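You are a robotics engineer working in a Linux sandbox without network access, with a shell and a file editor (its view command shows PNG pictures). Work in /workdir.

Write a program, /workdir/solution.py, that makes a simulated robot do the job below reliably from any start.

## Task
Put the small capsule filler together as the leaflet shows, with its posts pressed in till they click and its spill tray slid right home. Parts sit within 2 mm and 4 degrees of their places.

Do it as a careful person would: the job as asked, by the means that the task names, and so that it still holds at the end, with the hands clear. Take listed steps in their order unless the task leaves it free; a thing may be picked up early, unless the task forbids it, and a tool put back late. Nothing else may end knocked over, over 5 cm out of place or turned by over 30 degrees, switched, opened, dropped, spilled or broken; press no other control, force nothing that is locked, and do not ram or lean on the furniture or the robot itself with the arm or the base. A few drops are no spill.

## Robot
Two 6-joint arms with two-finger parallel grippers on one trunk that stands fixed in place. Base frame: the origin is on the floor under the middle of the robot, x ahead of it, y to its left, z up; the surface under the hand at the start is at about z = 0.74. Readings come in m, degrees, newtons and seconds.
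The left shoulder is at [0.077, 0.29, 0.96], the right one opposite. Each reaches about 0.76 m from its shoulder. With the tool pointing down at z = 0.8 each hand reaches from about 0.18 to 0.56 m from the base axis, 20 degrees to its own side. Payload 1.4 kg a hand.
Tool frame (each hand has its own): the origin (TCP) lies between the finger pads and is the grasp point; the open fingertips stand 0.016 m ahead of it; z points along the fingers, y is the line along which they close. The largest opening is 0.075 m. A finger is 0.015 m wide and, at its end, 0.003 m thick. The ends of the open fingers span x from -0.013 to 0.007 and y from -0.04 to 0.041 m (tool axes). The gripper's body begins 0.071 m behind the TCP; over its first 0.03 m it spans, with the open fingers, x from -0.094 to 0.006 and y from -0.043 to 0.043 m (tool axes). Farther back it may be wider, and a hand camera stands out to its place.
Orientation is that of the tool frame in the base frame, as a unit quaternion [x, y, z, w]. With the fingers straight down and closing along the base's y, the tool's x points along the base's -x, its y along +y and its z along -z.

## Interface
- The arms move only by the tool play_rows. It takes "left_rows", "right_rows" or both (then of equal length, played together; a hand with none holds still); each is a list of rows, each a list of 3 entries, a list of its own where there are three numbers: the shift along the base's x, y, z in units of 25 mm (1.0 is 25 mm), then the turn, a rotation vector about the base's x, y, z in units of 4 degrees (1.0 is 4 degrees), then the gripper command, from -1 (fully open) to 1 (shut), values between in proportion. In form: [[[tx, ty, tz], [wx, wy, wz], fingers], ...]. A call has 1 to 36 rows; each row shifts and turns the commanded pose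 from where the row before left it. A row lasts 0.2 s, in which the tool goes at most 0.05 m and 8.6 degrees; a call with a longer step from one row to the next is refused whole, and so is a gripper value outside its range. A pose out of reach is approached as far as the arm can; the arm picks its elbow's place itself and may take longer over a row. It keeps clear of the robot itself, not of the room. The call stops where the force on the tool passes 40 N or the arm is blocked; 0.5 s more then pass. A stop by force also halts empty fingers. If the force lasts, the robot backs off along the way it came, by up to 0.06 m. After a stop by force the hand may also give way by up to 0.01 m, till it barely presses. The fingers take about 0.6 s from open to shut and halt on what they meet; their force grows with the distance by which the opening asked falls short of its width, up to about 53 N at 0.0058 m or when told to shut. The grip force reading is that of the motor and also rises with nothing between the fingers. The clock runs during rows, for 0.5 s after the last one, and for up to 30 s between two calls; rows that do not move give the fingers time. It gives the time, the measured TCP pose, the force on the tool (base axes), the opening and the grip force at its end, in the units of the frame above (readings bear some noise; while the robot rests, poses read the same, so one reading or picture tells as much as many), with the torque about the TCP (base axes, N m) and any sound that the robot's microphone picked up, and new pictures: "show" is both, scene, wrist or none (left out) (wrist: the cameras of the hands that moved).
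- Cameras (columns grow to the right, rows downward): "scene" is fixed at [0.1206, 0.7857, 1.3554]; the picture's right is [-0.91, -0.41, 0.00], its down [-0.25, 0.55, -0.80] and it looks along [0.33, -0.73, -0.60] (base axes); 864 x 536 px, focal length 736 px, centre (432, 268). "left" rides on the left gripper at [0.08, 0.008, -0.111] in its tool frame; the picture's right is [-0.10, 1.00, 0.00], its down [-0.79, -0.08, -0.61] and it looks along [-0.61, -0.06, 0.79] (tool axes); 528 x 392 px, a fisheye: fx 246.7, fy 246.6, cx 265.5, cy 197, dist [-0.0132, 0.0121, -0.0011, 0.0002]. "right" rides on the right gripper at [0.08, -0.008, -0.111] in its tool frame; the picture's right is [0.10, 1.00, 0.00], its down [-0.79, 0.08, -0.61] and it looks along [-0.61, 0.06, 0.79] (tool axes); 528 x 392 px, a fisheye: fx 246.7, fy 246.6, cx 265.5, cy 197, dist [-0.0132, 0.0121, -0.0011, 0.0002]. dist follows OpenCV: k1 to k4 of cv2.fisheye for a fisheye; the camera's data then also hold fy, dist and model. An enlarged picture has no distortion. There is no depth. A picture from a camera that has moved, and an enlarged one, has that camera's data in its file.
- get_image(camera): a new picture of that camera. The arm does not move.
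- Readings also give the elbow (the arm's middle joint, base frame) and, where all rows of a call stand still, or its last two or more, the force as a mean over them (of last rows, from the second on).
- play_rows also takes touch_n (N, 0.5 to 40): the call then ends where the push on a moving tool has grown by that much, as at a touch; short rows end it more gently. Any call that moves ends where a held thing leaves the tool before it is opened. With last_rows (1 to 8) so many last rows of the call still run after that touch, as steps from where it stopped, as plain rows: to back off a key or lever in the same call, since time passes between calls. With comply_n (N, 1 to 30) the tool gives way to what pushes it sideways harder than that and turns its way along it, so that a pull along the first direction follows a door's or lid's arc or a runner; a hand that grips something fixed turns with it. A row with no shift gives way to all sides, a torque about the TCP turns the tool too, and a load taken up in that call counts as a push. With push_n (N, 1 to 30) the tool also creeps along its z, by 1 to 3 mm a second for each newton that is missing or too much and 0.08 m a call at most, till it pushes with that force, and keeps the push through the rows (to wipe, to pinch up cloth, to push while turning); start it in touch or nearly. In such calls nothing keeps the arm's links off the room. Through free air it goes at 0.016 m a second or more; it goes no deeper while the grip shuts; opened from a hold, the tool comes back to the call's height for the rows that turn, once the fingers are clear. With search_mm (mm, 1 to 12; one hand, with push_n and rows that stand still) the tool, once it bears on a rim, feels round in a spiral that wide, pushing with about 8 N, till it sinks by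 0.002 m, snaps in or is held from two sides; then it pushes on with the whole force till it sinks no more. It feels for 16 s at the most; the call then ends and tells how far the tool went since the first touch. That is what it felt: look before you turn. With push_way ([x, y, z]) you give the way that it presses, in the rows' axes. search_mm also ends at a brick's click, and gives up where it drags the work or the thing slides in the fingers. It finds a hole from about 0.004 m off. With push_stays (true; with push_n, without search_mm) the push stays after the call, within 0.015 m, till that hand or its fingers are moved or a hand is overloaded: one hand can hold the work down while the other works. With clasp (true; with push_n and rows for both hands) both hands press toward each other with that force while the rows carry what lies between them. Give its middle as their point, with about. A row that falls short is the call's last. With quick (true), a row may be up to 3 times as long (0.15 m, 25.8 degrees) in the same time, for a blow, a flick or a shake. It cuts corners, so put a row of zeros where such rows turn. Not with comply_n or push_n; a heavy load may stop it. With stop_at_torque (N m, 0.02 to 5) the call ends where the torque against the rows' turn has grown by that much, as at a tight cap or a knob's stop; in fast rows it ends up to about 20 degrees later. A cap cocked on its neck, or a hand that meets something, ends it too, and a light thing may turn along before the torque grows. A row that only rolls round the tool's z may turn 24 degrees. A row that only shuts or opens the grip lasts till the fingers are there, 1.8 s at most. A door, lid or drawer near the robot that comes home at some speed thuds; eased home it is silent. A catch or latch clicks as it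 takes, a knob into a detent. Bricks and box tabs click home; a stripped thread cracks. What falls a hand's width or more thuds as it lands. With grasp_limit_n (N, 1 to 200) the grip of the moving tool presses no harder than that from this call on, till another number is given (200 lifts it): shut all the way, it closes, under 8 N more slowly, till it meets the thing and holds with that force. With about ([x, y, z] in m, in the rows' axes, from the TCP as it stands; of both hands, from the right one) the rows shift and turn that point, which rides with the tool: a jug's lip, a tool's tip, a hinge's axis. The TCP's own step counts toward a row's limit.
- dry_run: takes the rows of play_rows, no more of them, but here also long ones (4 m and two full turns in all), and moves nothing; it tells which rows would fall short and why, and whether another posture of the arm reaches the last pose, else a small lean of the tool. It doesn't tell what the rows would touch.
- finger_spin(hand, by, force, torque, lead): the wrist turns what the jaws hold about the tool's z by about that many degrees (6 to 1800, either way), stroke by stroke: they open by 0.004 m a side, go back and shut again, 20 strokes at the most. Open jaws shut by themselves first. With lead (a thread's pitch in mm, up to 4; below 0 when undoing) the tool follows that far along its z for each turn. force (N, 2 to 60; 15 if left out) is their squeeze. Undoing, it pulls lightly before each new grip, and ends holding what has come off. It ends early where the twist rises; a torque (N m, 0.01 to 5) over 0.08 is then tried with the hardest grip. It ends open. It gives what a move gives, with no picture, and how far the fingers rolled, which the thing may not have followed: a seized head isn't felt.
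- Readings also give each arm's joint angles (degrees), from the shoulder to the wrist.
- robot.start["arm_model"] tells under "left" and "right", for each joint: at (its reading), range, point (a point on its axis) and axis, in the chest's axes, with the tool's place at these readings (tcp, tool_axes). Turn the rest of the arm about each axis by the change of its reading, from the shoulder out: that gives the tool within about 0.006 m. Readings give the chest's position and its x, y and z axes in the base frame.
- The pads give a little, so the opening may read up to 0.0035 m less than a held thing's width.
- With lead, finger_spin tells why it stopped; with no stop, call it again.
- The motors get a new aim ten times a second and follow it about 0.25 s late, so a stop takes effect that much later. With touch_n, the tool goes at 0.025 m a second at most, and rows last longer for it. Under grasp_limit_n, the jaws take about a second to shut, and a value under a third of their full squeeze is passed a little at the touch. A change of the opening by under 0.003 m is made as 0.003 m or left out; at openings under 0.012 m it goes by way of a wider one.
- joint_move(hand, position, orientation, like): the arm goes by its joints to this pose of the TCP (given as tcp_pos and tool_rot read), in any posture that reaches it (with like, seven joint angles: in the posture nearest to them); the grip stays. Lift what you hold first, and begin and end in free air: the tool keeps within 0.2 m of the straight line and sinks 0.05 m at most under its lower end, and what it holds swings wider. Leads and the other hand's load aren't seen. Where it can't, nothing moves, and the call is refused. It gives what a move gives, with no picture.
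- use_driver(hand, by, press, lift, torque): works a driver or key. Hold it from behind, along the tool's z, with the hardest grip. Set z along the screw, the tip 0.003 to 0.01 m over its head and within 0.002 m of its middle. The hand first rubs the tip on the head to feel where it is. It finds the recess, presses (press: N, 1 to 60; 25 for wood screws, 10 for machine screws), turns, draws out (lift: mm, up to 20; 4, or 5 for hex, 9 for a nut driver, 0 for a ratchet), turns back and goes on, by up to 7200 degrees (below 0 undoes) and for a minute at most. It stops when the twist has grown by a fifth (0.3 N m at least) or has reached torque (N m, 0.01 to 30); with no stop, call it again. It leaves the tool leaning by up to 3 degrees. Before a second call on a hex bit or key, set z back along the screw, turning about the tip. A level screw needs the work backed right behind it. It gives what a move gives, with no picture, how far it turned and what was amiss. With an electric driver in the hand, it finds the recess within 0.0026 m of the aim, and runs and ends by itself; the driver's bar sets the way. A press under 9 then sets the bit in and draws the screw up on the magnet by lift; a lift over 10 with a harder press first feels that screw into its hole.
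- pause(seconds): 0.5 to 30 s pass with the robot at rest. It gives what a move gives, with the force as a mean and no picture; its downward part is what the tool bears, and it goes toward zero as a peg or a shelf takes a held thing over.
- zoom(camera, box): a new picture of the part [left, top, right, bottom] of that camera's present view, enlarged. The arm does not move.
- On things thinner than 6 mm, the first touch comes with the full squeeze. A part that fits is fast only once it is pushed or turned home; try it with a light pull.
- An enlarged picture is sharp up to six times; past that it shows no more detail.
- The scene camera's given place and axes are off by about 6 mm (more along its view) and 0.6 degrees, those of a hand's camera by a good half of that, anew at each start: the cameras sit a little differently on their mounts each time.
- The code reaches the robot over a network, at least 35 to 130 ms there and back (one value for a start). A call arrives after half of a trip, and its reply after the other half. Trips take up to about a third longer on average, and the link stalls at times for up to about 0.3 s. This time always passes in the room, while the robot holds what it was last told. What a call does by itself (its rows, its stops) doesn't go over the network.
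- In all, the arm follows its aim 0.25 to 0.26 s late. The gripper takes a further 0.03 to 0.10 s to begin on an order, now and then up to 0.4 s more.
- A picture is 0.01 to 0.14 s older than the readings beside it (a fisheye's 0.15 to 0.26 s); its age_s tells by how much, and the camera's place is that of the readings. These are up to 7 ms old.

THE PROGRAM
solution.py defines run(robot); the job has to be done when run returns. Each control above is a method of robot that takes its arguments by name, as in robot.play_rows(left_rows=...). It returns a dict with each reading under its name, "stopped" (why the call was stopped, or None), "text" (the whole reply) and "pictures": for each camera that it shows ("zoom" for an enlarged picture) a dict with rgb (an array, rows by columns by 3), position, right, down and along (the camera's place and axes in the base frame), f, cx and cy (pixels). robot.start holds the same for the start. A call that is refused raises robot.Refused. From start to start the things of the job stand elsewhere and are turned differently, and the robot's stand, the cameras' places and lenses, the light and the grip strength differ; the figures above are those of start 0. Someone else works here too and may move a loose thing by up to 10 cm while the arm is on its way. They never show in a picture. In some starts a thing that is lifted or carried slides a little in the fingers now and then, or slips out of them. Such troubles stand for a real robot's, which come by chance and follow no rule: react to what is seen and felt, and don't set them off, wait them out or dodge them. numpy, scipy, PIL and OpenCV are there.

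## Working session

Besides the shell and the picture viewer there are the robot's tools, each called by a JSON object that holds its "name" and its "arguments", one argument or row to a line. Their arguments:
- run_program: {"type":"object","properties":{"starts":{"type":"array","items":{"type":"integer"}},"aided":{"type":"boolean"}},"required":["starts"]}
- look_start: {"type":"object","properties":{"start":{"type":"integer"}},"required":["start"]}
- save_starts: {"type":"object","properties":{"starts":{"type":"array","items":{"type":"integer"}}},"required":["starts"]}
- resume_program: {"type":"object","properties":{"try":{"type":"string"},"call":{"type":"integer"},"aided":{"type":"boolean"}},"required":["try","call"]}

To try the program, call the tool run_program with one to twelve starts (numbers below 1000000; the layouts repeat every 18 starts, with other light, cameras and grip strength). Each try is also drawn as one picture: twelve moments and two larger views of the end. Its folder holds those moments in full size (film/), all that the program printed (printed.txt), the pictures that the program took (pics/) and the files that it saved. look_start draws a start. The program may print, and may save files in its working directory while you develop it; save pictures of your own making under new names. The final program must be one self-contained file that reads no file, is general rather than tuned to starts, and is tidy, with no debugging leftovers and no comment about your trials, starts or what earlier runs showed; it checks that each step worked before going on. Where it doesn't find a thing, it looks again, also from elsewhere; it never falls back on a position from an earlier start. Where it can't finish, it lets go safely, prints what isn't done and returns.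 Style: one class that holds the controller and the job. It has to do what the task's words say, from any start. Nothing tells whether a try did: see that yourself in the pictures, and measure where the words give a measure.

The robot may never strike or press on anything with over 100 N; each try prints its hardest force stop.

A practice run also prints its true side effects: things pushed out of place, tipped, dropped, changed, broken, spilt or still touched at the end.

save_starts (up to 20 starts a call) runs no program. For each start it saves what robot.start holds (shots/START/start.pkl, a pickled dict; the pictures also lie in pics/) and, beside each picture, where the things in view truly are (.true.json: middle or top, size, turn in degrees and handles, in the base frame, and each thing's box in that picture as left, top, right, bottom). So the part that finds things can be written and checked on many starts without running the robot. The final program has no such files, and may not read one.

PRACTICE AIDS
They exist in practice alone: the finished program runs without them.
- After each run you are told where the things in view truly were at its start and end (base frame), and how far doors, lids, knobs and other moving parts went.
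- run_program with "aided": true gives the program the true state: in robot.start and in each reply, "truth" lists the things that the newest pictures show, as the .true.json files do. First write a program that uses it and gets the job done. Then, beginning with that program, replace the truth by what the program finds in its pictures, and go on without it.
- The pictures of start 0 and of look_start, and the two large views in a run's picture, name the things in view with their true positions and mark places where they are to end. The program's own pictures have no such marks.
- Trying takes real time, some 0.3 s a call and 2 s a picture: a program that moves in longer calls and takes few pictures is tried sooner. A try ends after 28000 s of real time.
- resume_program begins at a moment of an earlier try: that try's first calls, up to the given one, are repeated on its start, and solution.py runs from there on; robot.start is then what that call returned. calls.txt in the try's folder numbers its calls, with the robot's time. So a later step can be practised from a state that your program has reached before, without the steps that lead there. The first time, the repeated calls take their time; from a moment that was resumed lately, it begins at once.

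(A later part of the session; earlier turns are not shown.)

```bash
cd /workdir; cat dev/shapes.py dev/arms.py dev/debug.py
```

```text
from vis import *

# ---- the parts (mm, origin at the middle of the underside)

POST_PLACES = [(x, y) for y in (-16, 16) for x in (62, -62)]
BASE_TOP, PIN, COLLAR, POST_LENGTH, SPACER_LENGTH = 16, 10, 3, 67, 18
POST_TOP = BASE_TOP - PIN + POST_LENGTH
TAMPER_PINS = 10
SOCKET_PLACES, SOCKET_ROW = (-84, -28, 28, 84), 85
FINGERTIP = 13.2


def lattice(xs, ys, z):
    return [(x, y, z) for x in xs for y in ys]


def base_shape():
    lip = [(47.5, -24.3, 22.2), (54.2, -24.3, 22.2), (54.2, 30.8, 22.2), (47.5, 30.8, 22.2), (47.5, -24.3, 22.2)]
    edges = [outline(76, 40, z, 6.3) for z in (1.9, 15)]
    edges += [ring(x, y, BASE_TOP, 5, 20) for x, y in POST_PLACES]
    edges += [mirrored(path(lip)), mirrored(line((54.2, -24.3, BASE_TOP), (54.2, 30.8, BASE_TOP)))]
    edges += [line((-47.5, y, z), (47.5, y, z)) for y in (28.6, 30.8) for z in (BASE_TOP, 19.5)]
    solids = [prism(outline(76, 40, 0, 6.3), 1.9, 15), block((-47.5, 47.5), (28.6, 30.8), (15, 19.5))]
    for side in (1, -1):
        solids += [block((side * x, side * 54.2), (-24.3, 30.8), (z, 22.2)) for x, z in ((47.5, 19.5), (51, 15))]
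    return shape(edges, solids, colour="grey", spots=lattice((-70, -35, 0, 35, 70), (-34, 0, 34), BASE_TOP))


def spill_shape():
    edges = [outline(45.9, 28, 7.5), outline(43.5, 25.6, 7.5), outline(43.5, 25.6, 2.7),
             line((-45.9, 28, 0), (45.9, 28, 0)), mirrored(line((11, -28, 0), (45.9, -28, 0))),
             mirrored(line((45.9, -28, 2.5), (45.9, 28, 2.5)))]
    for z in (0, 2.5):
        edges += [mirrored(path([(45.9, -28, z), (50, -28, z), (50, 24, z), (47, 28, z)])),
                  mirrored(line((11, -28, z), (11, -41.5, z)))]
    edges += [outline(10.75, 5.85, z, 1, -48, 1.5) for z in (0.7, 17.3)]
    edges += [mirrored(line((10.75, y, 2.6), (10.75, y, 17), 1.5)) for y in (-42.15, -53.85)]
    solids = [hull([(side * x, y, z) for side in (1, -1) for x, y in ((50, -28), (50, 24), (47, 28)) for z in (0, 2.5)]),
              block((-11, 11), (-42, -27), (0, 2.5)), block((-10.75, 10.75), (-53.85, -42.15), (0.7, 17.3))]
    for side in (1, -1):
        solids += [block((-45.9, 45.9), (side * 25.6, side * 28), (1, 7.5)), block((side * 43.5, side * 45.9), (-28, 28), (1, 7.5))]
    return shape(edges, solids, colour="orange", spots=lattice((-35, 0, 35), (-18, 18), 5) + lattice((-6, 6), (-35, -42, -49), 5))


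def plate_shape(thickness, colour):
    edges = [outline(72.95, 26.85, z, 5.1) for z in (0.5, thickness - 0.6)]
    edges += [ring(x, y, thickness - 0.6, 4.5, 16) for x, y in POST_PLACES]
    edges += [ring(12 * i - 42, 12 * j, thickness - 0.4, 3.8, 8) for i in range(8) for j in (-1, 0, 1)]
    spots = lattice((-45, -15, 15, 45), (-21, 21), thickness) + lattice((-62, 62), (0,), thickness)
    return shape(edges, [prism(outline(72.95, 26.85, 0, 5.1), 0.5, thickness - 0.6)], colour=colour, spots=spots)


def tamper_shape():
    edges = [outline(49, 18.85, z, step=2) for z in (TAMPER_PINS + 0.2, 14.1)] + [outline(29.3, 6.35, 34, 2, step=4)]
    solids = [block((-49, 49), (-18.85, 18.85), (TAMPER_PINS + 0.2, 14.1)), block((-29.3, 29.3), (-6.35, 6.35), (14, 34))]
    tamper = shape(edges, solids, colour="black", spots=lattice((-42, -15, 15, 42), (-13, 0, 13), 14))
    tamper.points = np.vstack([tamper.points, np.array(lattice((-42, 42), (-12, 12), 0)) * MM])
    return tamper


def spacer_shape():
    top = SPACER_LENGTH
    rims = [ring(0, 0, z, radius, 24) for z, radius in ((0, 6.5), (0.5, 7), (top - 0.5, 7), (top, 6.5))]
    bore = [ring(0, 0, z, 4.9, 24) for z in (0, top)]
    return shape(rims + bore, [hull(np.vstack(rims)[:, :3])], [(0, 0, 0.5, top - 0.5, 7)], "white", ring(0, 0, top, 5.7, 8))


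def lying(part, spots):
    """A round part with colour spots along its side, for when it lies with its x up."""
    return Record(**{**vars(part), "spots": np.array(spots, float) * MM})


def post_shape():
    shoulder, neck = PIN + COLLAR, POST_LENGTH - 4
    edges = [ring(0, 0, z, 6, 24) for z in (PIN, shoulder)] + [ring(0, 0, POST_LENGTH, 2.15, 12), ring(0, 0, 1, 4, 16)]
    solids = [cylinder(4, shoulder, neck), cylinder(6, PIN, shoulder), cylinder(4, 1, PIN)]
    return shape(edges, solids, [(0, 0, shoulder, neck, 4), (0, 0, 1, PIN, 4)], spots=ring(0, 0, shoulder, 5, 8))


def socket_shape():
    return shape([ring(0, 0, z, 10, 24) for z in (0, PIN)], [cylinder(10, 0, PIN)], [(0, 0, 0, PIN, 10)], spots=[(0, 0, PIN)])


def tray_shape(colour):
    edges = [outline(135, 140, 0, 10, step=6), outline(135, 140, 8, 10, step=6), outline(132, 137, 8, 8, step=6)]
    spots = lattice((-120, 120), (-100, -50, 0, 50, 100), 8) + lattice((-60, 0, 60), (-125, 125), 8)
    rims = [block(*sides, (0, 8)) for s in (1, -1) for sides in (((s * 132, s * 135), (-135, 135)), ((-130, 130), (s * 137, s * 140)))]
    return shape(edges, [block((-132, 132), (-137, 137), (0, 4))] + rims, colour=colour, spots=spots)


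def leaflet_shape():
    """The room that is left to the leaflet, which leans back behind the two trays."""
    corners = [(x + back, y, z) for x, y in ((-28, 250), (28, -220)) for back, z in ((0, 0), (150, 260), (200, 0))]
    return shape([path(corners, 50)], [hull(corners)])


def finger_shape(gap):
    """Both fingers and the gripper's body in the tool's frame, at an opening in mm."""
    levels = [(FINGERTIP, 7, -5.3, 0, 2.7), (FINGERTIP - 27, 6.7, -29, 0.65, 7.6), (FINGERTIP - 66, 6, -80, 3.3, 24.1)]
    edges, solids = [], [block((-94, 9), (-65, 65), (-100, FINGERTIP - 66))]
    for side in (1, -1):
        tip, knee, root = ([(x, side * (gap / 2 + y), z) for x, y in ((front, inner), (front, outer), (back, outer), (back, inner))]
                           for z, front, back, inner, outer in levels)
        edges += [path([tip[1], knee[1], root[1]], 1.5), line(tip[3], knee[3], 1.5), line(tip[0], tip[1], 0.6), line(tip[0], tip[3], 1.5)]
        solids += [hull(tip + knee), hull(knee + root)]
    return shape(edges, solids, spots=[(7, 0, FINGERTIP)])


def hand_shape(gap):
    """The fingers, the gripper's body and the camera, for keeping them clear of things."""
    hand = finger_shape(gap)
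    hand.solids[0] = block((-94, 9), (-62, 62), (-105, -66))
    hand.solids.append(block((70, 106), (-22, 22), (-140, -104)))
    hand.points = np.vstack([hand.points] + [solid.corners for solid in hand.solids])
    return hand


def kind(name, part, good, period=360, rest=np.eye(4), weight=0.2, slack=0.7, grips=()):
    """A sort of thing. good is the share of its edges that proves it, period the turn after which it looks the same
    (0 if round), rest its frame as it lies on a level place, slack how far (degrees) it may tilt there."""
    return Record(name=name, part=name.replace("lying ", "").replace("racked ", ""), shape=part, good=good, period=period,
                  rest=rest, lies=name.startswith("lying"), weight=weight, slack=slack, grips=grips)


def grips(place, width, opening, headings, leans, easiest=8, tip=0, cost=0):
    """Ways to take a thing, with the fingertips down to a place (mm, on the level that it rests on)."""
    return [Record(place=np.array(place) * MM, width=width, opening=opening, heading=yaw, lean=lean,
                   tip=tip * np.cos(yaw * DEG), cost=cost + abs(lean - easiest) / 20) for yaw in headings for lean in leans]


def all_kinds():
    round_about, both_ways = (0, 30, -30, 60, -60, 90, -90), (0, 180)
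    leans, steep = (-8, 0, 8, 16, 24, 32), (-32, -22, 0, 15, 30, 42)
    plate_grips = grips((0, 0, 1.5), 54, 68, both_ways, leans, 4)
    post_grips = grips((0, 0, 44), 8, 22, round_about, (6, 13, 20, 28), 13)
    kinds = [
        kind("post tray", tray_shape("blue"), 0.4, 180),
        kind("plate tray", tray_shape("grey"), 0.4, 180),
        kind("leaflet", leaflet_shape(), 1),
        kind("socket", socket_shape(), 0.5, 0),
        kind("base", base_shape(), 0.4, weight=5, grips=grips((0, -4.5, 5.6), 71, 75, both_ways, leans, tip=8)),
        kind("spill tray", spill_shape(), 0.45, slack=2,
             grips=grips((0, -48, 5), 21.5, 36, (90, -90), leans) + grips((0, -48, 6), 12, 24, both_ways, leans)),
        kind("racked post", joined(socket_shape(), post_shape(), (0, 0, 0)), 0.36, 0, slack=1, grips=post_grips),
        kind("post", post_shape(), 0.36, 0, slack=2, grips=post_grips),
        kind("lying post", post_shape(), 0.36, 360,
             pose((44 * MM, 0, 6.5 * MM), turn((0, -92.3 * DEG, 0))), grips=grips((0, 0, 1), 8, 24, both_ways, steep)),
        kind("spacer", spacer_shape(), 0.47, 0, grips=grips((0, 0, 7), 14, 28, round_about, (4, 13, 22, 32), 13)),
        kind("lying spacer", lying(spacer_shape(), [(7, 0, z) for z in (3, 7, 11, 15)]), 0.52, 180,
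             pose((9 * MM, 0, 7 * MM), turn((0, -90 * DEG, 0))),
             grips=grips((0, 0, 1.5), 14, 28, both_ways, steep) + grips((0, 0, 4), 14, 24, both_ways, steep, cost=1.5)
             + grips((0, 0, 2), 18, 32, (90, -90), leans, cost=1)),
        kind("blue plate", plate_shape(9, "blue"), 0.48, 180, weight=0.7, slack=1.5, grips=plate_grips),
        kind("yellow plate", plate_shape(9, "yellow"), 0.48, 180, weight=0.7, slack=1.5, grips=plate_grips),
        kind("red plate", plate_shape(12, "red"), 0.48, 180, weight=0.9, slack=1.5, grips=plate_grips),
        kind("tamper", tamper_shape(), 0.5, 180, weight=0.5, slack=4, grips=grips((0, 0, 19), 13, 30, both_ways, leans)),
    ]
    return {each.name: each for each in kinds}
from shapes import *

# ---- the arms

JOINTS = [0, 1, 3, 4, 5, 6]
STIFFNESS = np.array([80, 80, 80, 10, 10, 10])
FRICTION = np.array([0.27, 0.75, 0.4, 0.35, 0.4, 0.38]) * DEG
SHOULDER, WRIST = np.arange(6) == 1, np.isin(np.arange(6), (3, 4))
SHAKE = np.array([-1.2, 1.05, -0.9, 0.75, -0.6, 0.45, -0.3, 0]) * DEG
WIDEST = 75
PLATFORM_EDGE = (130, 830)
HAND_BALLS = np.array([(88, 0, -122, 53), (-55, 0, -82, 82), (0, 0, 0, 45)])
PINCH = np.array([1, 0, FINGERTIP - 3]) * MM


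def pointing(yaw, lean=0.0, tip=0.0):
    """Tool axes: fingers down, heading by yaw, leaning ahead and to the side (degrees)."""
    return Rotation.from_euler("ZYX", [yaw, -lean, tip], degrees=True).as_matrix() @ np.diag([-1.0, 1, -1])


def grip_pose(grip, stance):
    """The tool's frame for a grip on a thing that rests at a stance."""
    tool = pose((0, 0, 0), pointing(grip.heading, grip.lean, grip.tip))
    tips = np.array([(x, y * grip.width / 2, FINGERTIP) for x in (7, -5) for y in (1, -1)]) * MM
    tool[:3, 3] = grip.place - np.r_[carry(tool, PINCH)[:2], carry(tool, tips)[:, 2].min()]
    return stance @ tool


def read_pose(reply, side):
    return pose(reply[side + "_tcp_pos"], Rotation.from_quat(reply[side + "_tool_rot"]).as_matrix())


def make_arm(start, side):
    model, chest = start["arm_model"][side], np.array(start["chest position"])
    home = pose(model["tcp"] + chest, Rotation.from_matrix(np.transpose(model["tool_axes"])).as_matrix())
    lens = {key: value for key, value in start["pictures"][side].items() if key != "rgb"}
    mount = inverse(read_pose(start, side)) @ camera_frame(lens)
    points, axes, twists = np.array(model["point"])[JOINTS] + chest, unit(np.array(model["axis"])[JOINTS]), np.zeros((6, 4, 4))
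    twists[:, :3, :3], twists[:, :3, 3] = np.cross(np.eye(3), axes[:, None]), np.cross(points, axes)
    return Record(side=side, home=home, zero=np.array(model["at"])[JOINTS] * DEG, limits=np.array(model["range"])[JOINTS].T * DEG,
                  points=points, axes=axes, twists=twists, lines=np.dstack([np.c_[axes, np.zeros(6)], np.c_[points, np.ones(6)]]),
                  lens=lens, given_mount=mount, mount=mount, offsets=np.zeros(6), bias=np.zeros(6), friction=FRICTION.copy(),
                  shift=np.zeros(3), aim=None, opening=WIDEST, held=None, parked=False, adrift=False, barred=[])


def forward(arm, joints):
    """The tool's frame and its Jacobian."""
    angles = (joints - arm.zero)[:, None, None]
    chain = np.eye(4) + np.sin(angles) * arm.twists + (1 - np.cos(angles)) * arm.twists @ arm.twists
    for k in range(1, 6):
        chain[k] = chain[k - 1] @ chain[k]
    tool = chain[-1] @ arm.home
    axes, points = (chain[:, :3] @ arm.lines).T
    (a, b, c), (x, y, z) = axes, tool[:3, 3:] - points
    tool[:3, 3] += arm.shift
    return tool, np.array([b * z - c * y, c * x - a * z, a * y - b * x, a, b, c])


def read_joints(arm, reply):
    """Joint angles that agree best with their own coarse readings and with the finer reading of the tool's frame."""
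    angles = np.array(reply[arm.side + "_joint angles"])[JOINTS] * DEG
    frame, jacobian = forward(arm, angles)
    error, jacobian = difference(pose(arm.shift) @ read_pose(reply, arm.side), frame) / UNITS, jacobian * DEG / UNITS[:, None]
    return angles + np.linalg.solve(jacobian.T @ jacobian + np.eye(6), jacobian.T @ error) * DEG


def swing(arm, point):
    """Where a point of the tool is, and how each joint moves it."""
    tool, jacobian = forward(arm, arm.joints + arm.offsets)
    return carry(tool, point), jacobian[:3] + np.cross(jacobian[3:].T, tool[:3, :3] @ point).T


def bearing(arm, place):
    x, y = np.asarray(place)[:2] - arm.points[0, :2] - arm.shift[:2]
    return np.arctan2(y, x)


def solve(arm, tool, joints=None):
    """Joint angles that put the tool at a frame, and by how much (m) they miss it."""
    if joints is None:
        azimuth, sense = bearing(arm, carry(tool, (-0.044, 0, -0.16))), np.sign(arm.axes[0, 2])
        roll = wrap(np.arctan2(-tool[0, 1], tool[1, 1]) - azimuth)
        joints = np.array([sense * azimuth, 0.5, 1.7, 0.8, np.pi / 2, -sense * roll])
    for _ in range(16):
        frame, jacobian = forward(arm, joints)
        error = difference(tool, frame)
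        if np.abs(error).max() < 3e-5:
            break
        step = np.linalg.solve(jacobian.T @ jacobian + 2e-5 * np.eye(6), jacobian.T @ error)
        joints = joints + step * min(1, 0.5 / np.abs(step).max())
        joints[2] = max(joints[2], 20 * DEG)
    return joints, np.abs(error * (1, 1, 1, 0.2, 0.2, 0.2)).max()


def strain(arm, tool):
    """0 for an easy pose, growing toward the ends of the arm's reach, infinite beyond them."""
    shoulder = arm.points[0] + arm.shift
    if not 150 < apart(carry(tool, (-0.044, 0, -0.2)), shoulder) < 560 or apart(carry(tool, arm.mount[:3, 3]), shoulder) < 110:
        return np.inf
    if tool[2, 2] > -0.2:
        return np.inf
    joints, miss = solve(arm, tool)
    joints = joints - arm.offsets
    room = min((joints - arm.limits[0]).min(), (arm.limits[1] - joints).min(), joints[2] - 24 * DEG) / DEG
    balls = (carry(forward(arm, joints)[0], HAND_BALLS[:, :3] * MM) - arm.shift) / MM
    ahead, above = (balls[:, ::2] - PLATFORM_EDGE).clip(0).T
    if miss > 0.5 * MM or room < 4 or (np.hypot(ahead, above) - HAND_BALLS[:, 3]).min() < 6 or balls[:, 0].min() < 75:
        return np.inf
    over_platform = np.clip((HAND_BALLS[:, 3] + 25 - ahead).max() / 25, 0, 1)
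    refusals = sum(np.linalg.norm(difference(tool, frame) * (1, 1, 0.3, 0.1, 0.1, 0.1)) < 25 * MM for frame in arm.barred)
    return max(0, 1 - room / 18) * 2 + max(0, 1 - joints[2] / (75 * DEG)) * 2 + over_platform + 4 * refusals


def adjust(arms, sightings):
    """Fit each arm's joint offsets, camera mount and shift to sightings of the fingers and of things that lie level."""
    marks = {sighting.mark: sighting.frame for sighting in sightings if sighting.mark}
    columns = {arm.side: np.arange(15) + 15 * k for k, arm in enumerate(arms)}
    columns.update({mark: np.arange(3) + 30 + 3 * k for k, mark in enumerate(marks)})

    def errors(x, sighting):
        arm = sighting.arm
        camera, place = nudge(arm.given_mount, x[6:12] * UNITS), np.eye(4)
        if sighting.mark:
            camera = pose(x[12:15] * MM - arm.shift) @ forward(arm, sighting.joints + x[:6] * DEG)[0] @ camera
            place = nudge(marks[sighting.mark], np.r_[x[15:17], 0, 0, 0, x[17]] * UNITS)
        return sighting.weight @ (difference(camera @ sighting.seen, place) / UNITS)

    prior = np.diag(np.r_[np.tile((1, 1.2, 1.2, 3.5, 2.5, 3, 4, 4, 4, 0.4, 0.4, 0.4, 99, 99, 99), 2), np.full(3 * len(marks), 99.0)] ** -2)
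    x, terms = np.zeros(len(prior)), []
    for arm in arms:
        x[columns[arm.side]] = np.r_[arm.offsets / DEG, difference(arm.mount, arm.given_mount) / UNITS, arm.shift / MM]
        usual = forward(arm, solve(arm, pose((0.38, 0.6 * arm.points[0, 1], 0.85), pointing(0)))[0])[1]
        fingertip = np.c_[usual[:3] * DEG / MM, np.zeros((3, 6)), np.eye(3)] / 5
        prior[np.ix_(columns[arm.side], columns[arm.side])] += fingertip.T @ fingertip
    for sighting in sightings:
        used = np.r_[columns[sighting.arm.side], columns.get(sighting.mark, [])].astype(int)
        terms.append((sighting, used, approx_fprime(x[used], errors, 0.01, sighting)))
    for tolerance in (30, 6, 3, 2.5, 2.5):
        normal, gradient = prior.copy(), prior @ x
        for sighting, used, jacobian in terms:
            error = errors(x[used], sighting)
            weight = 1 / (1 + error @ error / tolerance ** 2 / 2)
            normal[np.ix_(used, used)] += weight * jacobian.T @ jacobian
            gradient[used] += weight * jacobian.T @ error
        x -= np.linalg.solve(normal, gradient)
    for arm in arms:
        found = x[columns[arm.side]]
        arm.offsets, arm.mount, arm.shift = found[:6] * DEG, nudge(arm.given_mount, found[6:12] * UNITS), found[12:] * MM
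    return [np.linalg.norm(errors(x[used], sighting)) for sighting, used, _ in terms]
import sys; sys.path.insert(0,'/workdir/dev')
from job import *
import pickle,time,os,traceback
np.set_printoptions(precision=2,suppress=True,linewidth=200)
def draw(view,part,frame,im=None,col=(0,255,0)):
    if im is None:
        im=view.rgb[...,::-1].copy(); m=view.clear==0; im[m]=im[m]*0.85+np.array([38,0,20])*0.99
    e=edges_seen(part,frame,view)
    if len(e)==0: return im
    p,n,_=in_picture(view,frame,e)
    for a,b in zip(p,n):
        if np.abs(a).max()>5000: continue
        t=np.array([b[1],-b[0]])*0.8
        cv2.line(im,tuple(((a-t)*16).round().astype(int).tolist()),tuple(((a+t)*16).round().astype(int).tolist()),col,1,cv2.LINE_AA,4)
    return im
def show(F):
    return '(%.1f %.1f %.1f yaw %.1f tilt %.1f)'%(*(F[:3,3]/MM),heading(F)/DEG,np.arccos(min(1,abs(F[2,2])))/DEG)
class Spy:
    def __init__(s,robot,job): s.r=robot;s.j=job;s.start=robot.start;s.n=0;s.truth=robot.start.get('truth')
    def __getattr__(s,k):
        f=getattr(s.r,k)
        if not callable(f) or k=='Refused': return f
        def g(**a):
            j=s.j; rows=[x for x in a if x.endswith('_rows')]
            if k=='play_rows' and getattr(j,'fuse',None) is not None:
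                arm=j.left if rows[0][0]=='l' else j.right; R=a[rows[0]]
                if arm.held is not None and not arm.held.guided and any(np.abs(x[0]).max()>0.01 for x in R):
                    if j.fuse<len(R):
                        R=[list(x) for x in R[:j.fuse+2]]; j.fuse=None
                        for x in R[-2:]: x[2]=max(-1,1-2*(arm.held.gap+7)/75)
                        f(**{rows[0]:R}); r=f(**{rows[0]:[[[0,0,0],[0,0,0],1]]*4}); s.n+=2; r['stopped']='DROP (made by the test)'
                        T=[t for c in('scene',arm.side) for t in s.r.get_image(camera=c).get('truth') or []]; s.n+=2
                        key={'blue plate':'body','yellow plate':'middle','red plate':'capping','post':'guide post'}.get(arm.held.kind.part,arm.held.kind.part)
                        j.log('DROPPED',arm.held.kind.name,'from',show(j.tool(arm)@arm.held.grip),{(tuple(t['centre']),t['yaw'],t['tilt']) for t in T if key in t['name'] and (key not in('guide post','spacer') or t['tilt'] or key=='spacer' and t['centre'][2]!=.768)})
                        return r
                    j.fuse-=len(R)
            r=f(**a); s.n+=1
            if r.get('truth'): s.truth=r['truth']
            extra={k:v for k,v in r.items() if not any(w in k for w in('tcp_pos','tool_rot','wrist_','finger_gap','gripper_force','joint','elbow','chest','text','time','pictures','truth','mean force')) and v}
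            if extra and k!='zoom' and list(extra)!=['stops so far']: s.j.log('reply',str(extra)[:260],*([r[x+y] for x in('left','right') for y in('_tcp_pos','_wrist_force')] if r.get('stopped') else []))
            return r
        return g
class Debug(Job):
    def __init__(s,robot):
        s.f=open('log.txt','a',buffering=1); s.k=0; s.t0=time.time(); os.makedirs('dbg',exist_ok=True)
        super().__init__(Spy(robot,s))
    def log(s,*a): print('[%d]'%s.robot.n,*a,file=s.f)
    def install(s,step):
        p=getattr(s,'drops',{}).get(step.name.split()[-1],0)
        if p and s.rng.random()<p: s.fuse=int(s.rng.integers(3,30))
        super().install(step); s.fuse=None
    def true(s,name): return [(t['centre'],t['yaw'],t['tilt']) for t in s.robot.truth or [] if name in t['name']]
    def dump(s):
        for t in s.things: s.log('   ',t.kind.name,show(t.frame),'%.2f'%getattr(t,'score',0))
    def save(s,tag):
        d={k:v for k,v in vars(s).items() if k not in('robot','f','reply','t0')}; d['calls']=s.robot.n
        pickle.dump(d,open(tag+'.state','wb')); s.log('saved',tag)
    @classmethod
    def load(c,robot,path):
        s=c.__new__(c); d=pickle.load(open('/workdir/runs/'+path+'.state','rb')); vars(s).update(d)
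        s.f=open('log.txt','a',buffering=1); s.k=0; s.t0=time.time(); os.makedirs('dbg',exist_ok=True)
        s.robot=Spy(robot,s); s.robot.n=d['calls']; s.kinds=all_kinds()
        for t in s.things+[a.held for a in s.arms if a.held]:
            same=t.shape is t.kind.shape; t.kind=s.kinds[t.kind.name]
            if same: t.shape=t.kind.shape
        done=[x.done for x in s.steps]; s.steps=s.leaflet()
        for x,k in zip(s.steps,done): x.done=k
        s.misses=0
        for a in s.arms: vars(a).setdefault('barred',[])
        s.read(robot.start); return s
    def trace(s,what,*d):
        if what=='fits':
            name,view,part,fits=d; s.k+=1
            im=draw(view,part,fits[0].frame) if fits else view.rgb[...,::-1].copy()
            for f in fits[1:]:
                if f.score>0.5 and np.linalg.norm(f.frame[:3,3]-fits[0].frame[:3,3])>0.01: draw(view,part,f.frame,im,(0,255,255))
            cv2.putText(im,'%s %s'%(name,' '.join('%.2f'%f.score for f in fits[:4])),(60,18),0,0.55,(255,255,255),1)
            cv2.imwrite('dbg/%03d.jpg'%s.k,im,[cv2.IMWRITE_JPEG_QUALITY,92])
            if getattr(s,'keep',0): pickle.dump(dict(name=name,rgb=view.rgb,f=view.f,centre=view.centre,camera=view.camera,clear=np.packbits(view.clear),frame=fits[0].frame if fits else None),open('dbg/%03d.pkl'%s.k,'wb'))
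            s.log('#%d'%s.k,name,' '.join('%.2f'%f.score for f in fits[:5]),show(fits[0].frame) if fits else '',fits[0].count if fits else '',getattr(s,'zoomed',''))
        elif what=='zoom':
            view,pts=d; p=project(view,pts); s.zoomed='f%d x%d..%d y%d..%d'%(view.f,p[:,0].min(),p[:,0].max(),p[:,1].min(),p[:,1].max())
        elif what=='save': s.save(d[0]); s.log('cpu %.0f real %.0f sim %.0f'%(time.process_time(),time.time()-s.t0,s.reply['time']))
        else: s.log(what,*[show(x) if getattr(x,'shape',0)==(4,4) else round(x,2) if isinstance(x,float) else x for x in d])

def verdict(s):
    seen={}
    for c in('scene','left','right'):
        for t in s.robot.get_image(camera=c).get('truth') or []: seen[(t['name'],tuple(t['centre']))]=t
    T=list(seen.values()); b=[t for t in T if t['name']=='filler base']
    if not b: return 'no truth'
    F=flat_pose(*b[0]['centre'][:2],TABLE,b[0]['yaw']*DEG); bad=[];n=0; worst=0
    want={'spill tray':[(0,-13,25)],'guide post':[(x,y,39.5) for x,y in POST_PLACES],'spacer':[(x,y,28) for x,y in POST_PLACES],'narrow body plate':[(0,0,41.5)],'narrow middle plate':[(0,0,50.5)],'narrow capping plate':[(0,0,61)],'narrow tamper':[(0,0,74)]}
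    for t in T:
        if t['name'] in want:
            p=carry(inverse(F),t['centre'])/MM; e=min((p-w for w in want[t['name']]),key=np.linalg.norm); n+=1; worst=max(worst,np.linalg.norm(e))
            if np.linalg.norm(e)>2.7 or abs(e[2])>1.2 or 3<t["tilt"]<177: bad.append((t['name'],e.round(1).tolist(),t['tilt']))
    return '%s n=%d worst=%.1f %s'%('BAD' if bad else 'GOOD',n,worst,bad)
def whole(s,action):
    try: action(); s.log('DONE')
    except Trouble as e: s.log('FAILED',e); print('FAILED',e)
    s.leave(); s.log('VERDICT',verdict(s),'cpu %.0f real %.0f sim %.0f'%(time.process_time(),time.time()-s.t0,s.reply['time']))
def guard(f):
    def run(robot):
        try: f(robot)
        except Exception as e:
            open('log.txt','a').write(traceback.format_exc()); print('EXC',repr(e)[:150])
    return run
```

```bash
cd /workdir; cat dev/vis.py; cat dev/build.py dev/head.txt dev/sm.sh dev/v.py dev/drops.py
```

```text
from types import SimpleNamespace as Record

import cv2
import numpy as np
from scipy.optimize import approx_fprime
from scipy.spatial import ConvexHull
from scipy.spatial.transform import Rotation

MM = 0.001
DEG = np.pi / 180
UP = np.array([0.0, 0.0, 1.0])
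UNITS = np.array([MM, MM, MM, DEG, DEG, DEG])
SCALE = np.array([MM, MM, MM, 1, 1, 1])
HUES = {"red": (0, 14), "orange": (23, 12), "yellow": (46, 13), "blue": (215, 25)}


# ---- frames

def turn(vector):
    return cv2.Rodrigues(np.asarray(vector, float))[0]


def turn_vector(matrix):
    return cv2.Rodrigues(np.ascontiguousarray(matrix))[0].ravel()


def pose(place=(0, 0, 0), axes=None):
    result = np.eye(4)
    result[:3, 3] = place
    if axes is not None:
        result[:3, :3] = axes
    return result


def flat_pose(x, y, z, yaw=0.0):
    return pose((x, y, z), turn(UP * yaw))


def inverse(frame):
    return pose(-frame[:3, :3].T @ frame[:3, 3], frame[:3, :3].T)


def carry(frame, points):
    return np.asarray(points) @ frame[:3, :3].T + frame[:3, 3]


def nudge(frame, step):
    """Shift a frame by step[:3] and turn it about its own origin by step[3:]."""
    return pose(frame[:3, 3] + step[:3], turn(step[3:]) @ frame[:3, :3])


def raised(frame, height):
    """A frame lifted by a height in mm."""
    return pose(frame[:3, 3] + UP * height * MM, frame[:3, :3])


def difference(frame, origin):
    """The step that nudges origin onto frame."""
    return np.r_[frame[:3, 3] - origin[:3, 3], turn_vector(frame[:3, :3] @ origin[:3, :3].T)]


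def heading(frame):
    return np.arctan2(frame[1, 0], frame[0, 0])


def wrap(angle, period=2 * np.pi):
    return (angle + period / 2) % period - period / 2


def apart(one, other):
    """The level distance (mm) between two places."""
    return np.hypot(*(np.asarray(one)[:2] - np.asarray(other)[:2])) / MM


def tilt_of(frame):
    return np.arccos(min(1.0, frame[2, 2])) / DEG


def unit(vectors):
    return vectors / np.maximum(np.linalg.norm(vectors, axis=-1, keepdims=True), 1e-12)


# ---- shapes: edges as rows of point and direction, convex solids, upright rods (given in mm)

def line(a, b, step=2.5):
    a, b = np.array(a, float), np.array(b, float)
    count = max(1, round(np.linalg.norm(b - a) / step))
    return np.c_[a + (np.arange(count)[:, None] + 0.5) / count * (b - a), np.tile(unit(b - a), (count, 1))]


def circle(centre, radius):
    """Level points round a place (m) at a radius (mm)."""
    return centre + ring(0, 0, 0, radius)[:, :3] * MM


def path(corners, step=2.5):
    return np.vstack([line(a, b, step) for a, b in zip(corners, corners[1:])])


def ring(x, y, z, radius, count=16, arc=(0, 360)):
    angle = (arc[0] + (np.arange(count) + 0.5) / count * (arc[1] - arc[0])) * DEG
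    c, s = np.cos(angle), np.sin(angle)
    return np.c_[x + radius * c, y + radius * s, z + 0 * c, -s, c, 0 * c]


def outline(half_x, half_y, z, radius=0.0, y=0.0, step=2.5):
    a, b = half_x - radius, half_y - radius
    edges = [line((-a, y + s * half_y, z), (a, y + s * half_y, z), step) for s in (1, -1)]
    edges += [line((s * half_x, y - b, z), (s * half_x, y + b, z), step) for s in (1, -1)]
    if radius > 2:
        for k, (sx, sy) in enumerate(((1, 1), (-1, 1), (-1, -1), (1, -1))):
            edges.append(ring(sx * a, y + sy * b, z, radius, 3, (90 * k, 90 * k + 90)))
    return np.vstack(edges)


def mirrored(edges):
    return np.vstack([edges, edges * [-1, 1, 1, -1, 1, 1]])


def hull(points):
    convex = ConvexHull(np.array(points, float) * MM)
    return Record(corners=convex.points[convex.vertices], planes=np.unique(convex.equations.round(7), axis=0))


def block(xs, ys, zs):
    return hull([(x, y, z) for x in xs for y in ys for z in zs])


def prism(edges, z0, z1):
    return hull([(x, y, z) for x, y in edges[:, :2] for z in (z0, z1)])


def cylinder(radius, z0, z1):
    return prism(ring(0, 0, 0, radius, 20), z0, z1)


def shape(edges, solids=(), rods=(), colour=None, spots=((0, 0, 0),)):
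    """A rod is (x, y, z0, z1, radius). The spots are places on the top that show the colour."""
    edges = np.vstack(edges) * SCALE
    skin = [ring(x, y, z, radius, 8)[:, :3] * MM for x, y, z0, z1, radius in rods for z in np.arange(z1, z0, -5)]
    return Record(edges=edges, solids=list(solids), rods=np.reshape(rods, (-1, 5)).astype(float), colour=colour,
                  spots=np.array(spots, float)[:, :3] * MM, points=np.vstack([edges[::2, :3]] + skin))


def joined(whole, part, place):
    """The shape of a whole with a part set on it at a place (mm)."""
    x, y, z = place
    shift = np.array(place) * MM
    solids = [Record(corners=solid.corners + shift, planes=solid.planes - np.outer(solid.planes[:, :3] @ shift, (0, 0, 0, 1)))
              for solid in part.solids]
    return Record(edges=np.vstack([whole.edges, part.edges + np.r_[shift, 0, 0, 0]]), solids=whole.solids + solids,
                  rods=np.vstack([whole.rods, part.rods + (x, y, z, z, 0)]), colour=None, spots=whole.spots,
                  points=np.vstack([whole.points, part.points + shift]))


def size_of(part):
    """The middle of a shape and its radius (mm)."""
    middle = (part.points.min(0) + part.points.max(0)) / 2
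    return middle, np.linalg.norm(part.points - middle, axis=1).max() / MM


def extent(part, frame, margin):
    """Points round a shape at a frame, a margin (mm) out."""
    points = carry(frame, part.points)
    return np.vstack([points + step * margin * MM for step in np.vstack([ring(0, 0, 0, 1, 8)[:, :3], UP / 2, -UP / 2])])


def distance(one, one_frame, other, other_frame):
    """About how far apart (mm) two shapes are; below 0 where they overlap."""
    relative, nearest = inverse(one_frame) @ other_frame, np.inf
    for part, points in ((one, carry(relative, other.points)), (other, carry(inverse(relative), one.points))):
        for solid in part.solids:
            nearest = min(nearest, (solid.planes[:, :3] @ points.T + solid.planes[:, 3:]).max(0).min())
    return nearest / MM


def hidden(points, eye, part, frame, margin=-0.1):
    """Which points a part at a frame, taken a margin (mm) bigger, hides from an eye."""
    points, eye, result = carry(inverse(frame), points), carry(inverse(frame), eye), np.zeros(len(points), bool)
    for solid in part.solids:
        at_point = points @ solid.planes[:, :3].T + solid.planes[:, 3] - margin * MM
        slope = (eye - points) @ solid.planes[:, :3].T
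        cut = -at_point / np.where(np.abs(slope) < 1e-12, 1e-12, slope)
        result |= np.where(slope < 0, cut, 0).max(1).clip(0) < np.where(slope >= 0, cut, 1).min(1)
    return result


def edges_seen(part, frame, view):
    """The edges of a part, in its own frame, that neither it nor one of the view's screens hides."""
    eye, edges = view.camera[:3, 3], [part.edges]
    for x, y, z0, z1, radius in part.rods:
        offset = carry(inverse(frame), eye)[:2] / MM - (x, y)
        opening = np.arccos(min(1.0, radius / np.linalg.norm(offset)))
        for angle in np.arctan2(offset[1], offset[0]) + np.array([opening, -opening]):
            px, py = x + radius * np.cos(angle), y + radius * np.sin(angle)
            edges.append(line((px, py, z0), (px, py, z1), 1.5) * SCALE)
    edges = np.vstack(edges)
    edges = edges[~hidden(carry(frame, edges[:, :3]), eye, part, frame)]
    for screen in view.screens:
        edges = edges[~hidden(carry(frame, edges[:, :3]), eye, screen.shape, screen.frame, 0.8)]
    return edges


# ---- pictures

def camera_frame(picture):
    axes = np.array([picture["right"], picture["down"], picture["along"]]).T
    return pose(picture["position"], Rotation.from_matrix(axes).as_matrix())


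def make_view(picture, camera):
    rgb = picture["rgb"]
    tone = cv2.GaussianBlur(np.log(rgb.astype(np.float32) + 25), (0, 0), 0.9)
    grain = float(np.median(np.linalg.norm(tone[:, 2:] - tone[:, :-2], axis=2)))
    clear = np.zeros(rgb.shape[:2], np.uint8)
    clear[3:-3, 3:-3] = 1
    return Record(rgb=rgb, tone=tone, floor=3 * max(grain, 0.004) + 0.02, f=picture["f"], camera=camera, clear=clear,
                  centre=np.array([picture["cx"], picture["cy"]]) - 0.5, screens=[])


def zoom_box(lens, points):
    """The box of a fisheye picture whose enlargement shows some points, given in the camera's frame."""
    flat = (points[:, :2] / np.maximum(points[:, 2:], 1e-3)).clip(-2, 2)
    grid = np.stack(np.meshgrid(*np.linspace(flat.min(0), flat.max(0), 5).T), -1)
    pixels = (lens["cx"], lens["cy"]) + lens["f"] * np.arctan(np.linalg.norm(grid, axis=-1, keepdims=True)) * unit(grid)
    low, high = np.array([pixels[:, 0, 0].max(), pixels[0, :, 1].max()]), np.array([pixels[:, -1, 0].min(), pixels[-1, :, 1].min()])
    middle, half = (low + high) / 2, np.maximum((high - low) / 2, 20)
    return [int(value) for value in np.clip(np.r_[middle - half, middle + half], (0, 0, 40, 40), (488, 352, 528, 392))]


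def project(view, points):
    local = carry(inverse(view.camera), points)
    return view.f * local[..., :2] / np.maximum(local[..., 2:], 1e-3) + view.centre


def on_plane(view, pixels, z):
    flat = (np.asarray(pixels, float) - view.centre) / view.f
    way = np.concatenate([flat, np.ones_like(flat[..., :1])], -1) @ view.camera[:3, :3].T
    return view.camera[:3, 3] + way * ((z - view.camera[2, 3]) / np.minimum(way[..., 2:], -1e-3))


def is_clear(view, pixels):
    spot = np.clip(pixels + 0.5, 0, np.array(view.clear.shape[::-1]) - 1).astype(int)
    return view.clear[spot[..., 1], spot[..., 0]] > 0


def covered(view, part, frame, margin=1.2 * MM):
    """The view without what lies behind a part."""
    clear = view.clear.copy()
    width = int(2 * margin * view.f / np.linalg.norm(frame[:3, 3] - view.camera[:3, 3])) + 4
    for solid in part.solids:
        corners = cv2.convexHull(project(view, carry(frame, solid.corners)).clip(-2e4, 2e4).astype(np.int32))
        cv2.fillConvexPoly(clear, corners, 0)
        cv2.polylines(clear, [corners], True, 0, width)
    return Record(**{**vars(view), "clear": clear})


def in_picture(view, frame, edges):
    """Pixels, edge normals, and how a nudge of the frame moves each edge along its normal."""
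    world = carry(frame, edges[:, :3])
    local = carry(inverse(view.camera), world)
    depth = np.maximum(local[:, 2:], 1e-3)
    flat = local[:, :2] / depth
    way = edges[:, 3:] @ frame[:3, :3].T @ view.camera[:3, :3]
    tangent = unit(way[:, :2] - flat * way[:, 2:])
    normal = np.c_[-tangent[:, 1], tangent[:, 0]]
    pull = (np.c_[normal, -(normal * flat).sum(1)] * view.f / depth) @ view.camera[:3, :3].T
    return view.f * flat + view.centre, normal, np.c_[pull, np.cross(world - frame[:3, 3], pull)]


def edge_peaks(view, pixels, normals, span):
    """Offsets and strengths (0 to 1) of the picture's edges across each model edge."""
    offsets = np.arange(-span - 2, span + 2.1, 1.0)
    along = np.c_[normals[:, 1], -normals[:, 0]]
    profile = 0
    for slide in (-1.5, 0, 1.5):
        spots = ((pixels + slide * along)[:, None] + offsets[:, None] * normals[:, None]).astype(np.float32)
        profile = profile + cv2.remap(view.tone, spots[..., 0], spots[..., 1], cv2.INTER_LINEAR,
                                      borderMode=cv2.BORDER_REPLICATE) / 3
    slope = np.linalg.norm(profile[:, 2:] - profile[:, :-2], axis=2)
    before, middle, after = slope[:, :-2], slope[:, 1:-1], slope[:, 2:]
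    places = offsets[2:-2] + 0.5 * ((before - after) / np.minimum(before - 2 * middle + after, -1e-9)).clip(-1, 1)
    strength = middle ** 2 / (middle ** 2 + view.floor ** 2) * (middle / (middle + 0.1) + 1) / 2
    return places, strength * ((middle >= before) & (middle > after))


def spread(shift, lift, tilt, yaw):
    """A covariance from deviations in mm and degrees."""
    return np.diag(np.square(np.array([shift, shift, lift, tilt, tilt, yaw]) * UNITS))


def refine(sights, frame, prior, blur=2.0, about=None):
    """Fit a frame to (view, shape) pairs. prior is its covariance about `about`, blur the first tolerance in mm.

    The result holds the frame, the share of edges found, their count and the fit's information matrix."""
    about = frame if about is None else about
    prior_weight = np.linalg.inv(prior)
    seen = [(view, edges_seen(part, frame, view)) for view, part in sights]
    result = Record(frame=frame, score=0.0, count=0, info=np.zeros((6, 6)))
    for width in (blur, 0.7 * blur, 0.45 * blur, 0.3 * blur, 0.2, 0.15):
        data = []
        for view, edges in seen:
            pixels, normals, jacobian = in_picture(view, frame, edges)
            keep = is_clear(view, pixels)
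            if keep.sum() >= 10:
                sigma = max(0.7, max(width, 0.15) * MM * np.median(np.linalg.norm(jacobian[keep, :3], axis=1)))
                data.append((jacobian[keep], sigma) + edge_peaks(view, pixels[keep], normals[keep], int(3 * sigma + 2)))
        if not data:
            return Record(frame=frame, score=0.0, count=0, info=np.zeros((6, 6)))
        step, offset = np.zeros(6), difference(frame, about)
        for _ in range(4):
            info, gradient, found, count = np.zeros((6, 6)), np.zeros(6), 0.0, 0
            for jacobian, sigma, places, strength in data:
                belief = strength * np.exp(-0.5 * ((places - (jacobian @ step)[:, None]) / sigma) ** 2)
                total = belief.sum(1)
                weight = total / (total + 0.15) / (2 * sigma) ** 2
                info += jacobian.T @ (jacobian * weight[:, None])
                gradient += jacobian.T @ (weight * (belief * places).sum(1) / (total + 1e-12))
                found += belief.max(1).sum()
                count += len(total)
            step = np.linalg.solve(info + prior_weight, gradient - prior_weight @ offset)
        frame = nudge(frame, step)
        result = Record(frame=frame, score=found / count, count=count, info=info)
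    return result


def edge_layers(view, corner, cell, size):
    """How near each cell of a level grid lies to an edge of the picture, for eight directions."""
    dx, dy = (cv2.Sobel(view.tone, cv2.CV_32F, *order) / 4 for order in ((1, 0), (0, 1)))
    xx, yy, xy = (cv2.GaussianBlur((a * b) @ np.ones(3, np.float32), (0, 0), 0.7) for a, b in ((dx, dx), (dy, dy), (dx, dy)))
    angle = 0.5 * np.arctan2(2 * xy, xx - yy)
    power = np.hypot(xx - yy, 2 * xy)
    columns, rows = np.meshgrid(*(np.arange(n, dtype=np.float32) for n in power.shape[::-1]))
    sides = [cv2.remap(power, columns + s * np.cos(angle), rows + s * np.sin(angle), cv2.INTER_LINEAR) for s in (1, -1)]
    crest = (power >= np.maximum(*sides)) & (power > 0.2 * view.floor ** 2) & (view.clear > 0)
    pixels = np.c_[columns[crest], rows[crest]]
    here = on_plane(view, pixels, corner[2])
    way = on_plane(view, pixels + np.c_[-np.sin(angle[crest]), np.cos(angle[crest])], corner[2]) - here
    weight = power[crest] / (power[crest] + view.floor ** 2) * np.linalg.norm(way, axis=1) / cell
    cells = np.round((here - corner)[:, :2] / cell).astype(int)
    keep = ((cells >= 0) & (cells < size)).all(1)
    index, weight, angle = cells[keep] @ (size, 1), weight[keep], np.arctan2(way[keep, 1], way[keep, 0])
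    layers = []
    for k in range(8):
        layer = np.bincount(index, weight * np.cos(angle - k * np.pi / 8) ** 16, size * size).reshape(size, size)
        layer = np.minimum(cv2.GaussianBlur(layer.astype(np.float32), (0, 0), 1.0) * 2.5, 1)
        layers.append(layer - cv2.blur(layer, (11, 11)))
    return layers


def colour_layer(view, corner, cell, size, colour):
    """Which cells of a level grid show a colour."""
    pixels = project(view, corner + cell * np.moveaxis(np.mgrid[:size, :size, :1][..., 0], 0, -1)).astype(np.float32)
    rgb = cv2.remap(cv2.blur(view.rgb, (3, 3)), pixels[..., 0], pixels[..., 1], cv2.INTER_LINEAR, borderMode=cv2.BORDER_REPLICATE)
    hue, saturation, value = cv2.split(cv2.cvtColor(rgb.astype(np.float32) + 2, cv2.COLOR_RGB2HSV))
    if colour in HUES:
        middle, width = HUES[colour]
        match = (np.abs(wrap(hue - middle, 360)) < width) & (saturation > 0.3)
    elif colour == "black":
        match = (value < 0.65 * np.percentile(view.rgb.max(2), 70)) & (saturation < 0.55)
    elif colour == "white":
        pale = value * (1 - saturation)
        match = (pale > 1.12 * cv2.morphologyEx(pale, cv2.MORPH_OPEN, np.ones((int(0.024 / cell),) * 2))) & (saturation < 0.27)
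    else:
        match = saturation < 0.35
    return (match & is_clear(view, pixels)).astype(np.float32)


def streaks(view, middle, reach, tries):
    """(score, place, yaw) of the best level streaks of light that are as long as a post, within reach (mm) of a place."""
    steps = int(reach) + 62
    grid = np.moveaxis(np.mgrid[-steps:steps + 1, -steps:steps + 1, :1][..., 0], 0, -1) * MM
    pale = cv2.GaussianBlur(view.tone.min(2), (0, 0), max(0.3, 0.6 * MM * view.f / np.linalg.norm(middle - view.camera[:3, 3])))
    found, kept = [], []
    for yaw in np.arange(0, 180, 3) * DEG:
        places = middle + grid @ turn(UP * yaw).T
        pixels = project(view, places).astype(np.float32)
        tone = cv2.blur(cv2.remap(pale, pixels[..., 0], pixels[..., 1], cv2.INTER_LINEAR, borderMode=cv2.BORDER_REPLICATE), (1, 3))
        sides = cv2.erode(tone, np.ones((1, 3)))
        crest = (tone - np.maximum(np.roll(sides, 3, 1), np.roll(sides, -3, 1))) / 0.21 - 0.15
        crest = np.where(is_clear(view, pixels), cv2.dilate(crest.clip(0, 1), np.ones((1, 2))), np.float32(0.3))
        beyond = cv2.dilate(cv2.blur(crest, (1, 21)), np.ones((1, 11)))
        scores = cv2.blur(crest, (1, 63)) - np.maximum(np.roll(beyond, 50, 0), np.roll(beyond, -50, 0))
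        scores *= np.linalg.norm(grid, axis=2) < reach * MM
        for _ in range(tries):
            i, j = np.unravel_index(scores.argmax(), scores.shape)
            found.append((0.75 * float(scores[i, j]), places[i, j], yaw))
            scores[max(0, i - 30):i + 30, max(0, j - 6):j + 7] = 0
    for streak in sorted(found, key=lambda streak: -streak[0]):
        if len(kept) < tries and all(apart(streak[1], place) > 36 - 20 * abs(np.sin(streak[2] - yaw)) for _, place, yaw in kept):
            kept.append(streak)
    return kept


def best_fit(fits):
    """The fit with the best score, unless it owes that to few edges being in sight."""
    most = max(fit.count for fit in fits)
    return max(fits, key=lambda fit: fit.score * min(1, fit.count / (0.75 * most + 1)))


def propped(view, part, frame):
    """Frames that look much like a level one from a view, but have all or one side of the part up on something."""
    middle = pose(carry(frame, size_of(part)[0]))
    ray = (view.camera - middle)[:3, 3] / (view.camera - middle)[2, 3] * MM
    tilts = [sense * np.cross(axis, UP) * 10 * MM / length for axis, length in zip(frame[:3, :3].T, np.ptp(part.points, axis=0))
             for sense in (1, -1) if abs(axis[2]) < 0.5 and length > 30 * MM]
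    return [pose(10 * ray) @ frame] + [nudge(middle, np.r_[5 * ray, tilt]) @ inverse(middle) @ frame for tilt in tilts]


def search(view, part, frame, reach, yaws, prior, cell=1.5, tries=3, enough=0.0):
    """Fits of a part, best first, from level shifts within reach (mm) at each of the yaws (degrees).

    If none has enough of a score, the part is also tried propped up."""
    height = np.median(carry(frame, part.spots)[:, 2])
    middle = on_plane(view, project(view, np.r_[frame[:2, 3], height]), height)
    patterns = []
    for yaw in yaws:
        turned = nudge(frame, np.r_[0, 0, 0, UP * yaw * DEG])
        edges = edges_seen(part, turned, view)
        if len(edges) < 10:
            return [Record(frame=frame, score=0.0, count=0)]
        edges = edges[::len(edges) // 200 + 1]
        here, ahead, spots = (on_plane(view, project(view, carry(turned, points)), height) - middle
                              for points in (edges[:, :3], edges[:, :3] + MM * edges[:, 3:], part.spots))
        layer = np.round(np.arctan2(*(ahead - here)[:, 1::-1].T) / (np.pi / 8)).astype(int) % 8
        patterns.append((turned, layer, *(np.round(points[:, :2] / (cell * MM)).astype(int) for points in (here, spots))))
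    steps = int(reach / cell)
    border = min(400, max(np.abs(np.vstack(pattern[2:])).max() for pattern in patterns) + 8)
    grid = (middle - np.array([1, 1, 0]) * (steps + border) * cell * MM, cell * MM, 2 * (steps + border) + 1)
    layers = edge_layers(view, *grid)
    tints = colour_layer(view, *grid, part.colour) if part.colour else np.ones_like(layers[0])
    guesses, span = [], 2 * steps + 1
    for turned, layer, cells, spots in patterns:
        cells, spots = (np.clip(points + border, 0, 2 * border) for points in (cells, spots))
        tint = sum(tints[i:i + span, j:j + span] for i, j in spots) / len(spots)
        scores = sum(layers[k][i:i + span, j:j + span] for k, (i, j) in zip(layer, cells)) / len(layer) * np.minimum(0.1 + 1.5 * tint, 1)
        for _ in range(tries):
            i, j = np.unravel_index(scores.argmax(), scores.shape)
            guesses.append((scores[i, j], tint[i, j], nudge(turned, np.array([i - steps, j - steps, 0, 0, 0, 0]) * cell * MM)))
            scores[max(0, i - 2):i + 3, max(0, j - 2):j + 3] = -1

    def fitted(guess, tint, prior):
        rough = refine([(view, part)], guess, prior, max(cell, size_of(part)[1] / 17))
        fit = best_fit([refine([(view, part)], start, prior, cell, guess) for start in (guess, rough.frame)])
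        fit.score *= min(0.4 + 1.5 * tint, 1) * min(1, fit.count / (0.4 * len(edges_seen(part, fit.frame, view)) + 1))
        return fit

    guesses = sorted(guesses, key=lambda guess: -guess[0])[:tries]
    fits = [fitted(guess, tint, prior) for _, tint, guess in guesses]
    if max(fit.score for fit in fits) < enough:
        for k, (_, tint, guess) in enumerate(guesses[:3]):
            other = max((fitted(start, tint, spread(8, 4, 4, 5)) for start in propped(view, part, guess)), key=lambda fit: fit.score)
            fits[k] = other if other.score > fits[k].score + 0.06 else fits[k]
    return sorted(fits, key=lambda fit: -fit.score)
import re,ast,sys
parts=[open('/workdir/dev/%s.py'%n).read() for n in('vis','shapes','arms','job')]
head=open('/workdir/dev/head.txt').read()
text=head+'\n\n'.join(re.sub(r'^from \w+ import \*\n\n','',p) for p in parts)
text=text[:text.index('    def trace(self')].rstrip()+'\n\n\ndef run(robot):\n    Job(robot).run()\n'
text=re.sub(r'^ *self\.trace\(.*\n','',text,flags=re.M).replace('self.say(','print(')
assert 'trace' not in text
ast.parse(text); open(sys.argv[1] if len(sys.argv)>1 else '/workdir/solution.py','w').write(text)
print(len(text.splitlines()),'lines; longest',max(map(len,text.splitlines())))
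"""Puts the capsule filler together: base, spill tray, four posts, four spacers, three plates, tamper.

Things are found by fitting models of their edges to enlarged pictures from the hand cameras. The arms' readings are
corrected from such fits, and each part is lined up by seeing it and the base in the same picture.
"""
#!/bin/bash
# summary of a run: sm.sh 029
for d in /workdir/runs/$1_start*; do echo "== $(basename $d)"; grep -E "TROUBLE|DROPPED|STUCK|VERDICT|FAILED|SAY|Error|relay|stopped|thud|reply" $d/log.txt | grep -v "'heard': 'snap'}" | cut -c1-${2:-170} | head -${3:-14}; done
import sys,glob,cv2
sys.path.insert(0,'/workdir/dev')
from mont import mont
# v.py "glob" "idx" cols w
ims=[];lab=[]
for d in sorted(glob.glob('/workdir/runs/'+sys.argv[1])):
    for i in eval(sys.argv[2]):
        im=cv2.imread('%s/dbg/%03d.jpg'%(d,i))
        if im is not None: ims.append(im);lab.append('%s:%d'%(d.split('start')[1],i) if '*' in sys.argv[1] else i)
cols=int(sys.argv[3]) if len(sys.argv)>3 else 4
mont(ims,cols,int(sys.argv[4]) if len(sys.argv)>4 else min(528,1980//cols),labels=lab)
import sys; sys.path.insert(0,'/workdir/dev')
from debug import *
@guard
def run(robot):
    s=Debug(robot); s.keep=1; s.rng=np.random.default_rng(int(os.getcwd().split('start')[-1])); s.drops=dict(tray=.3,post=.5,spacer=.5,plate=.5,tamper=.8)
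    whole(s,s.assemble)
```

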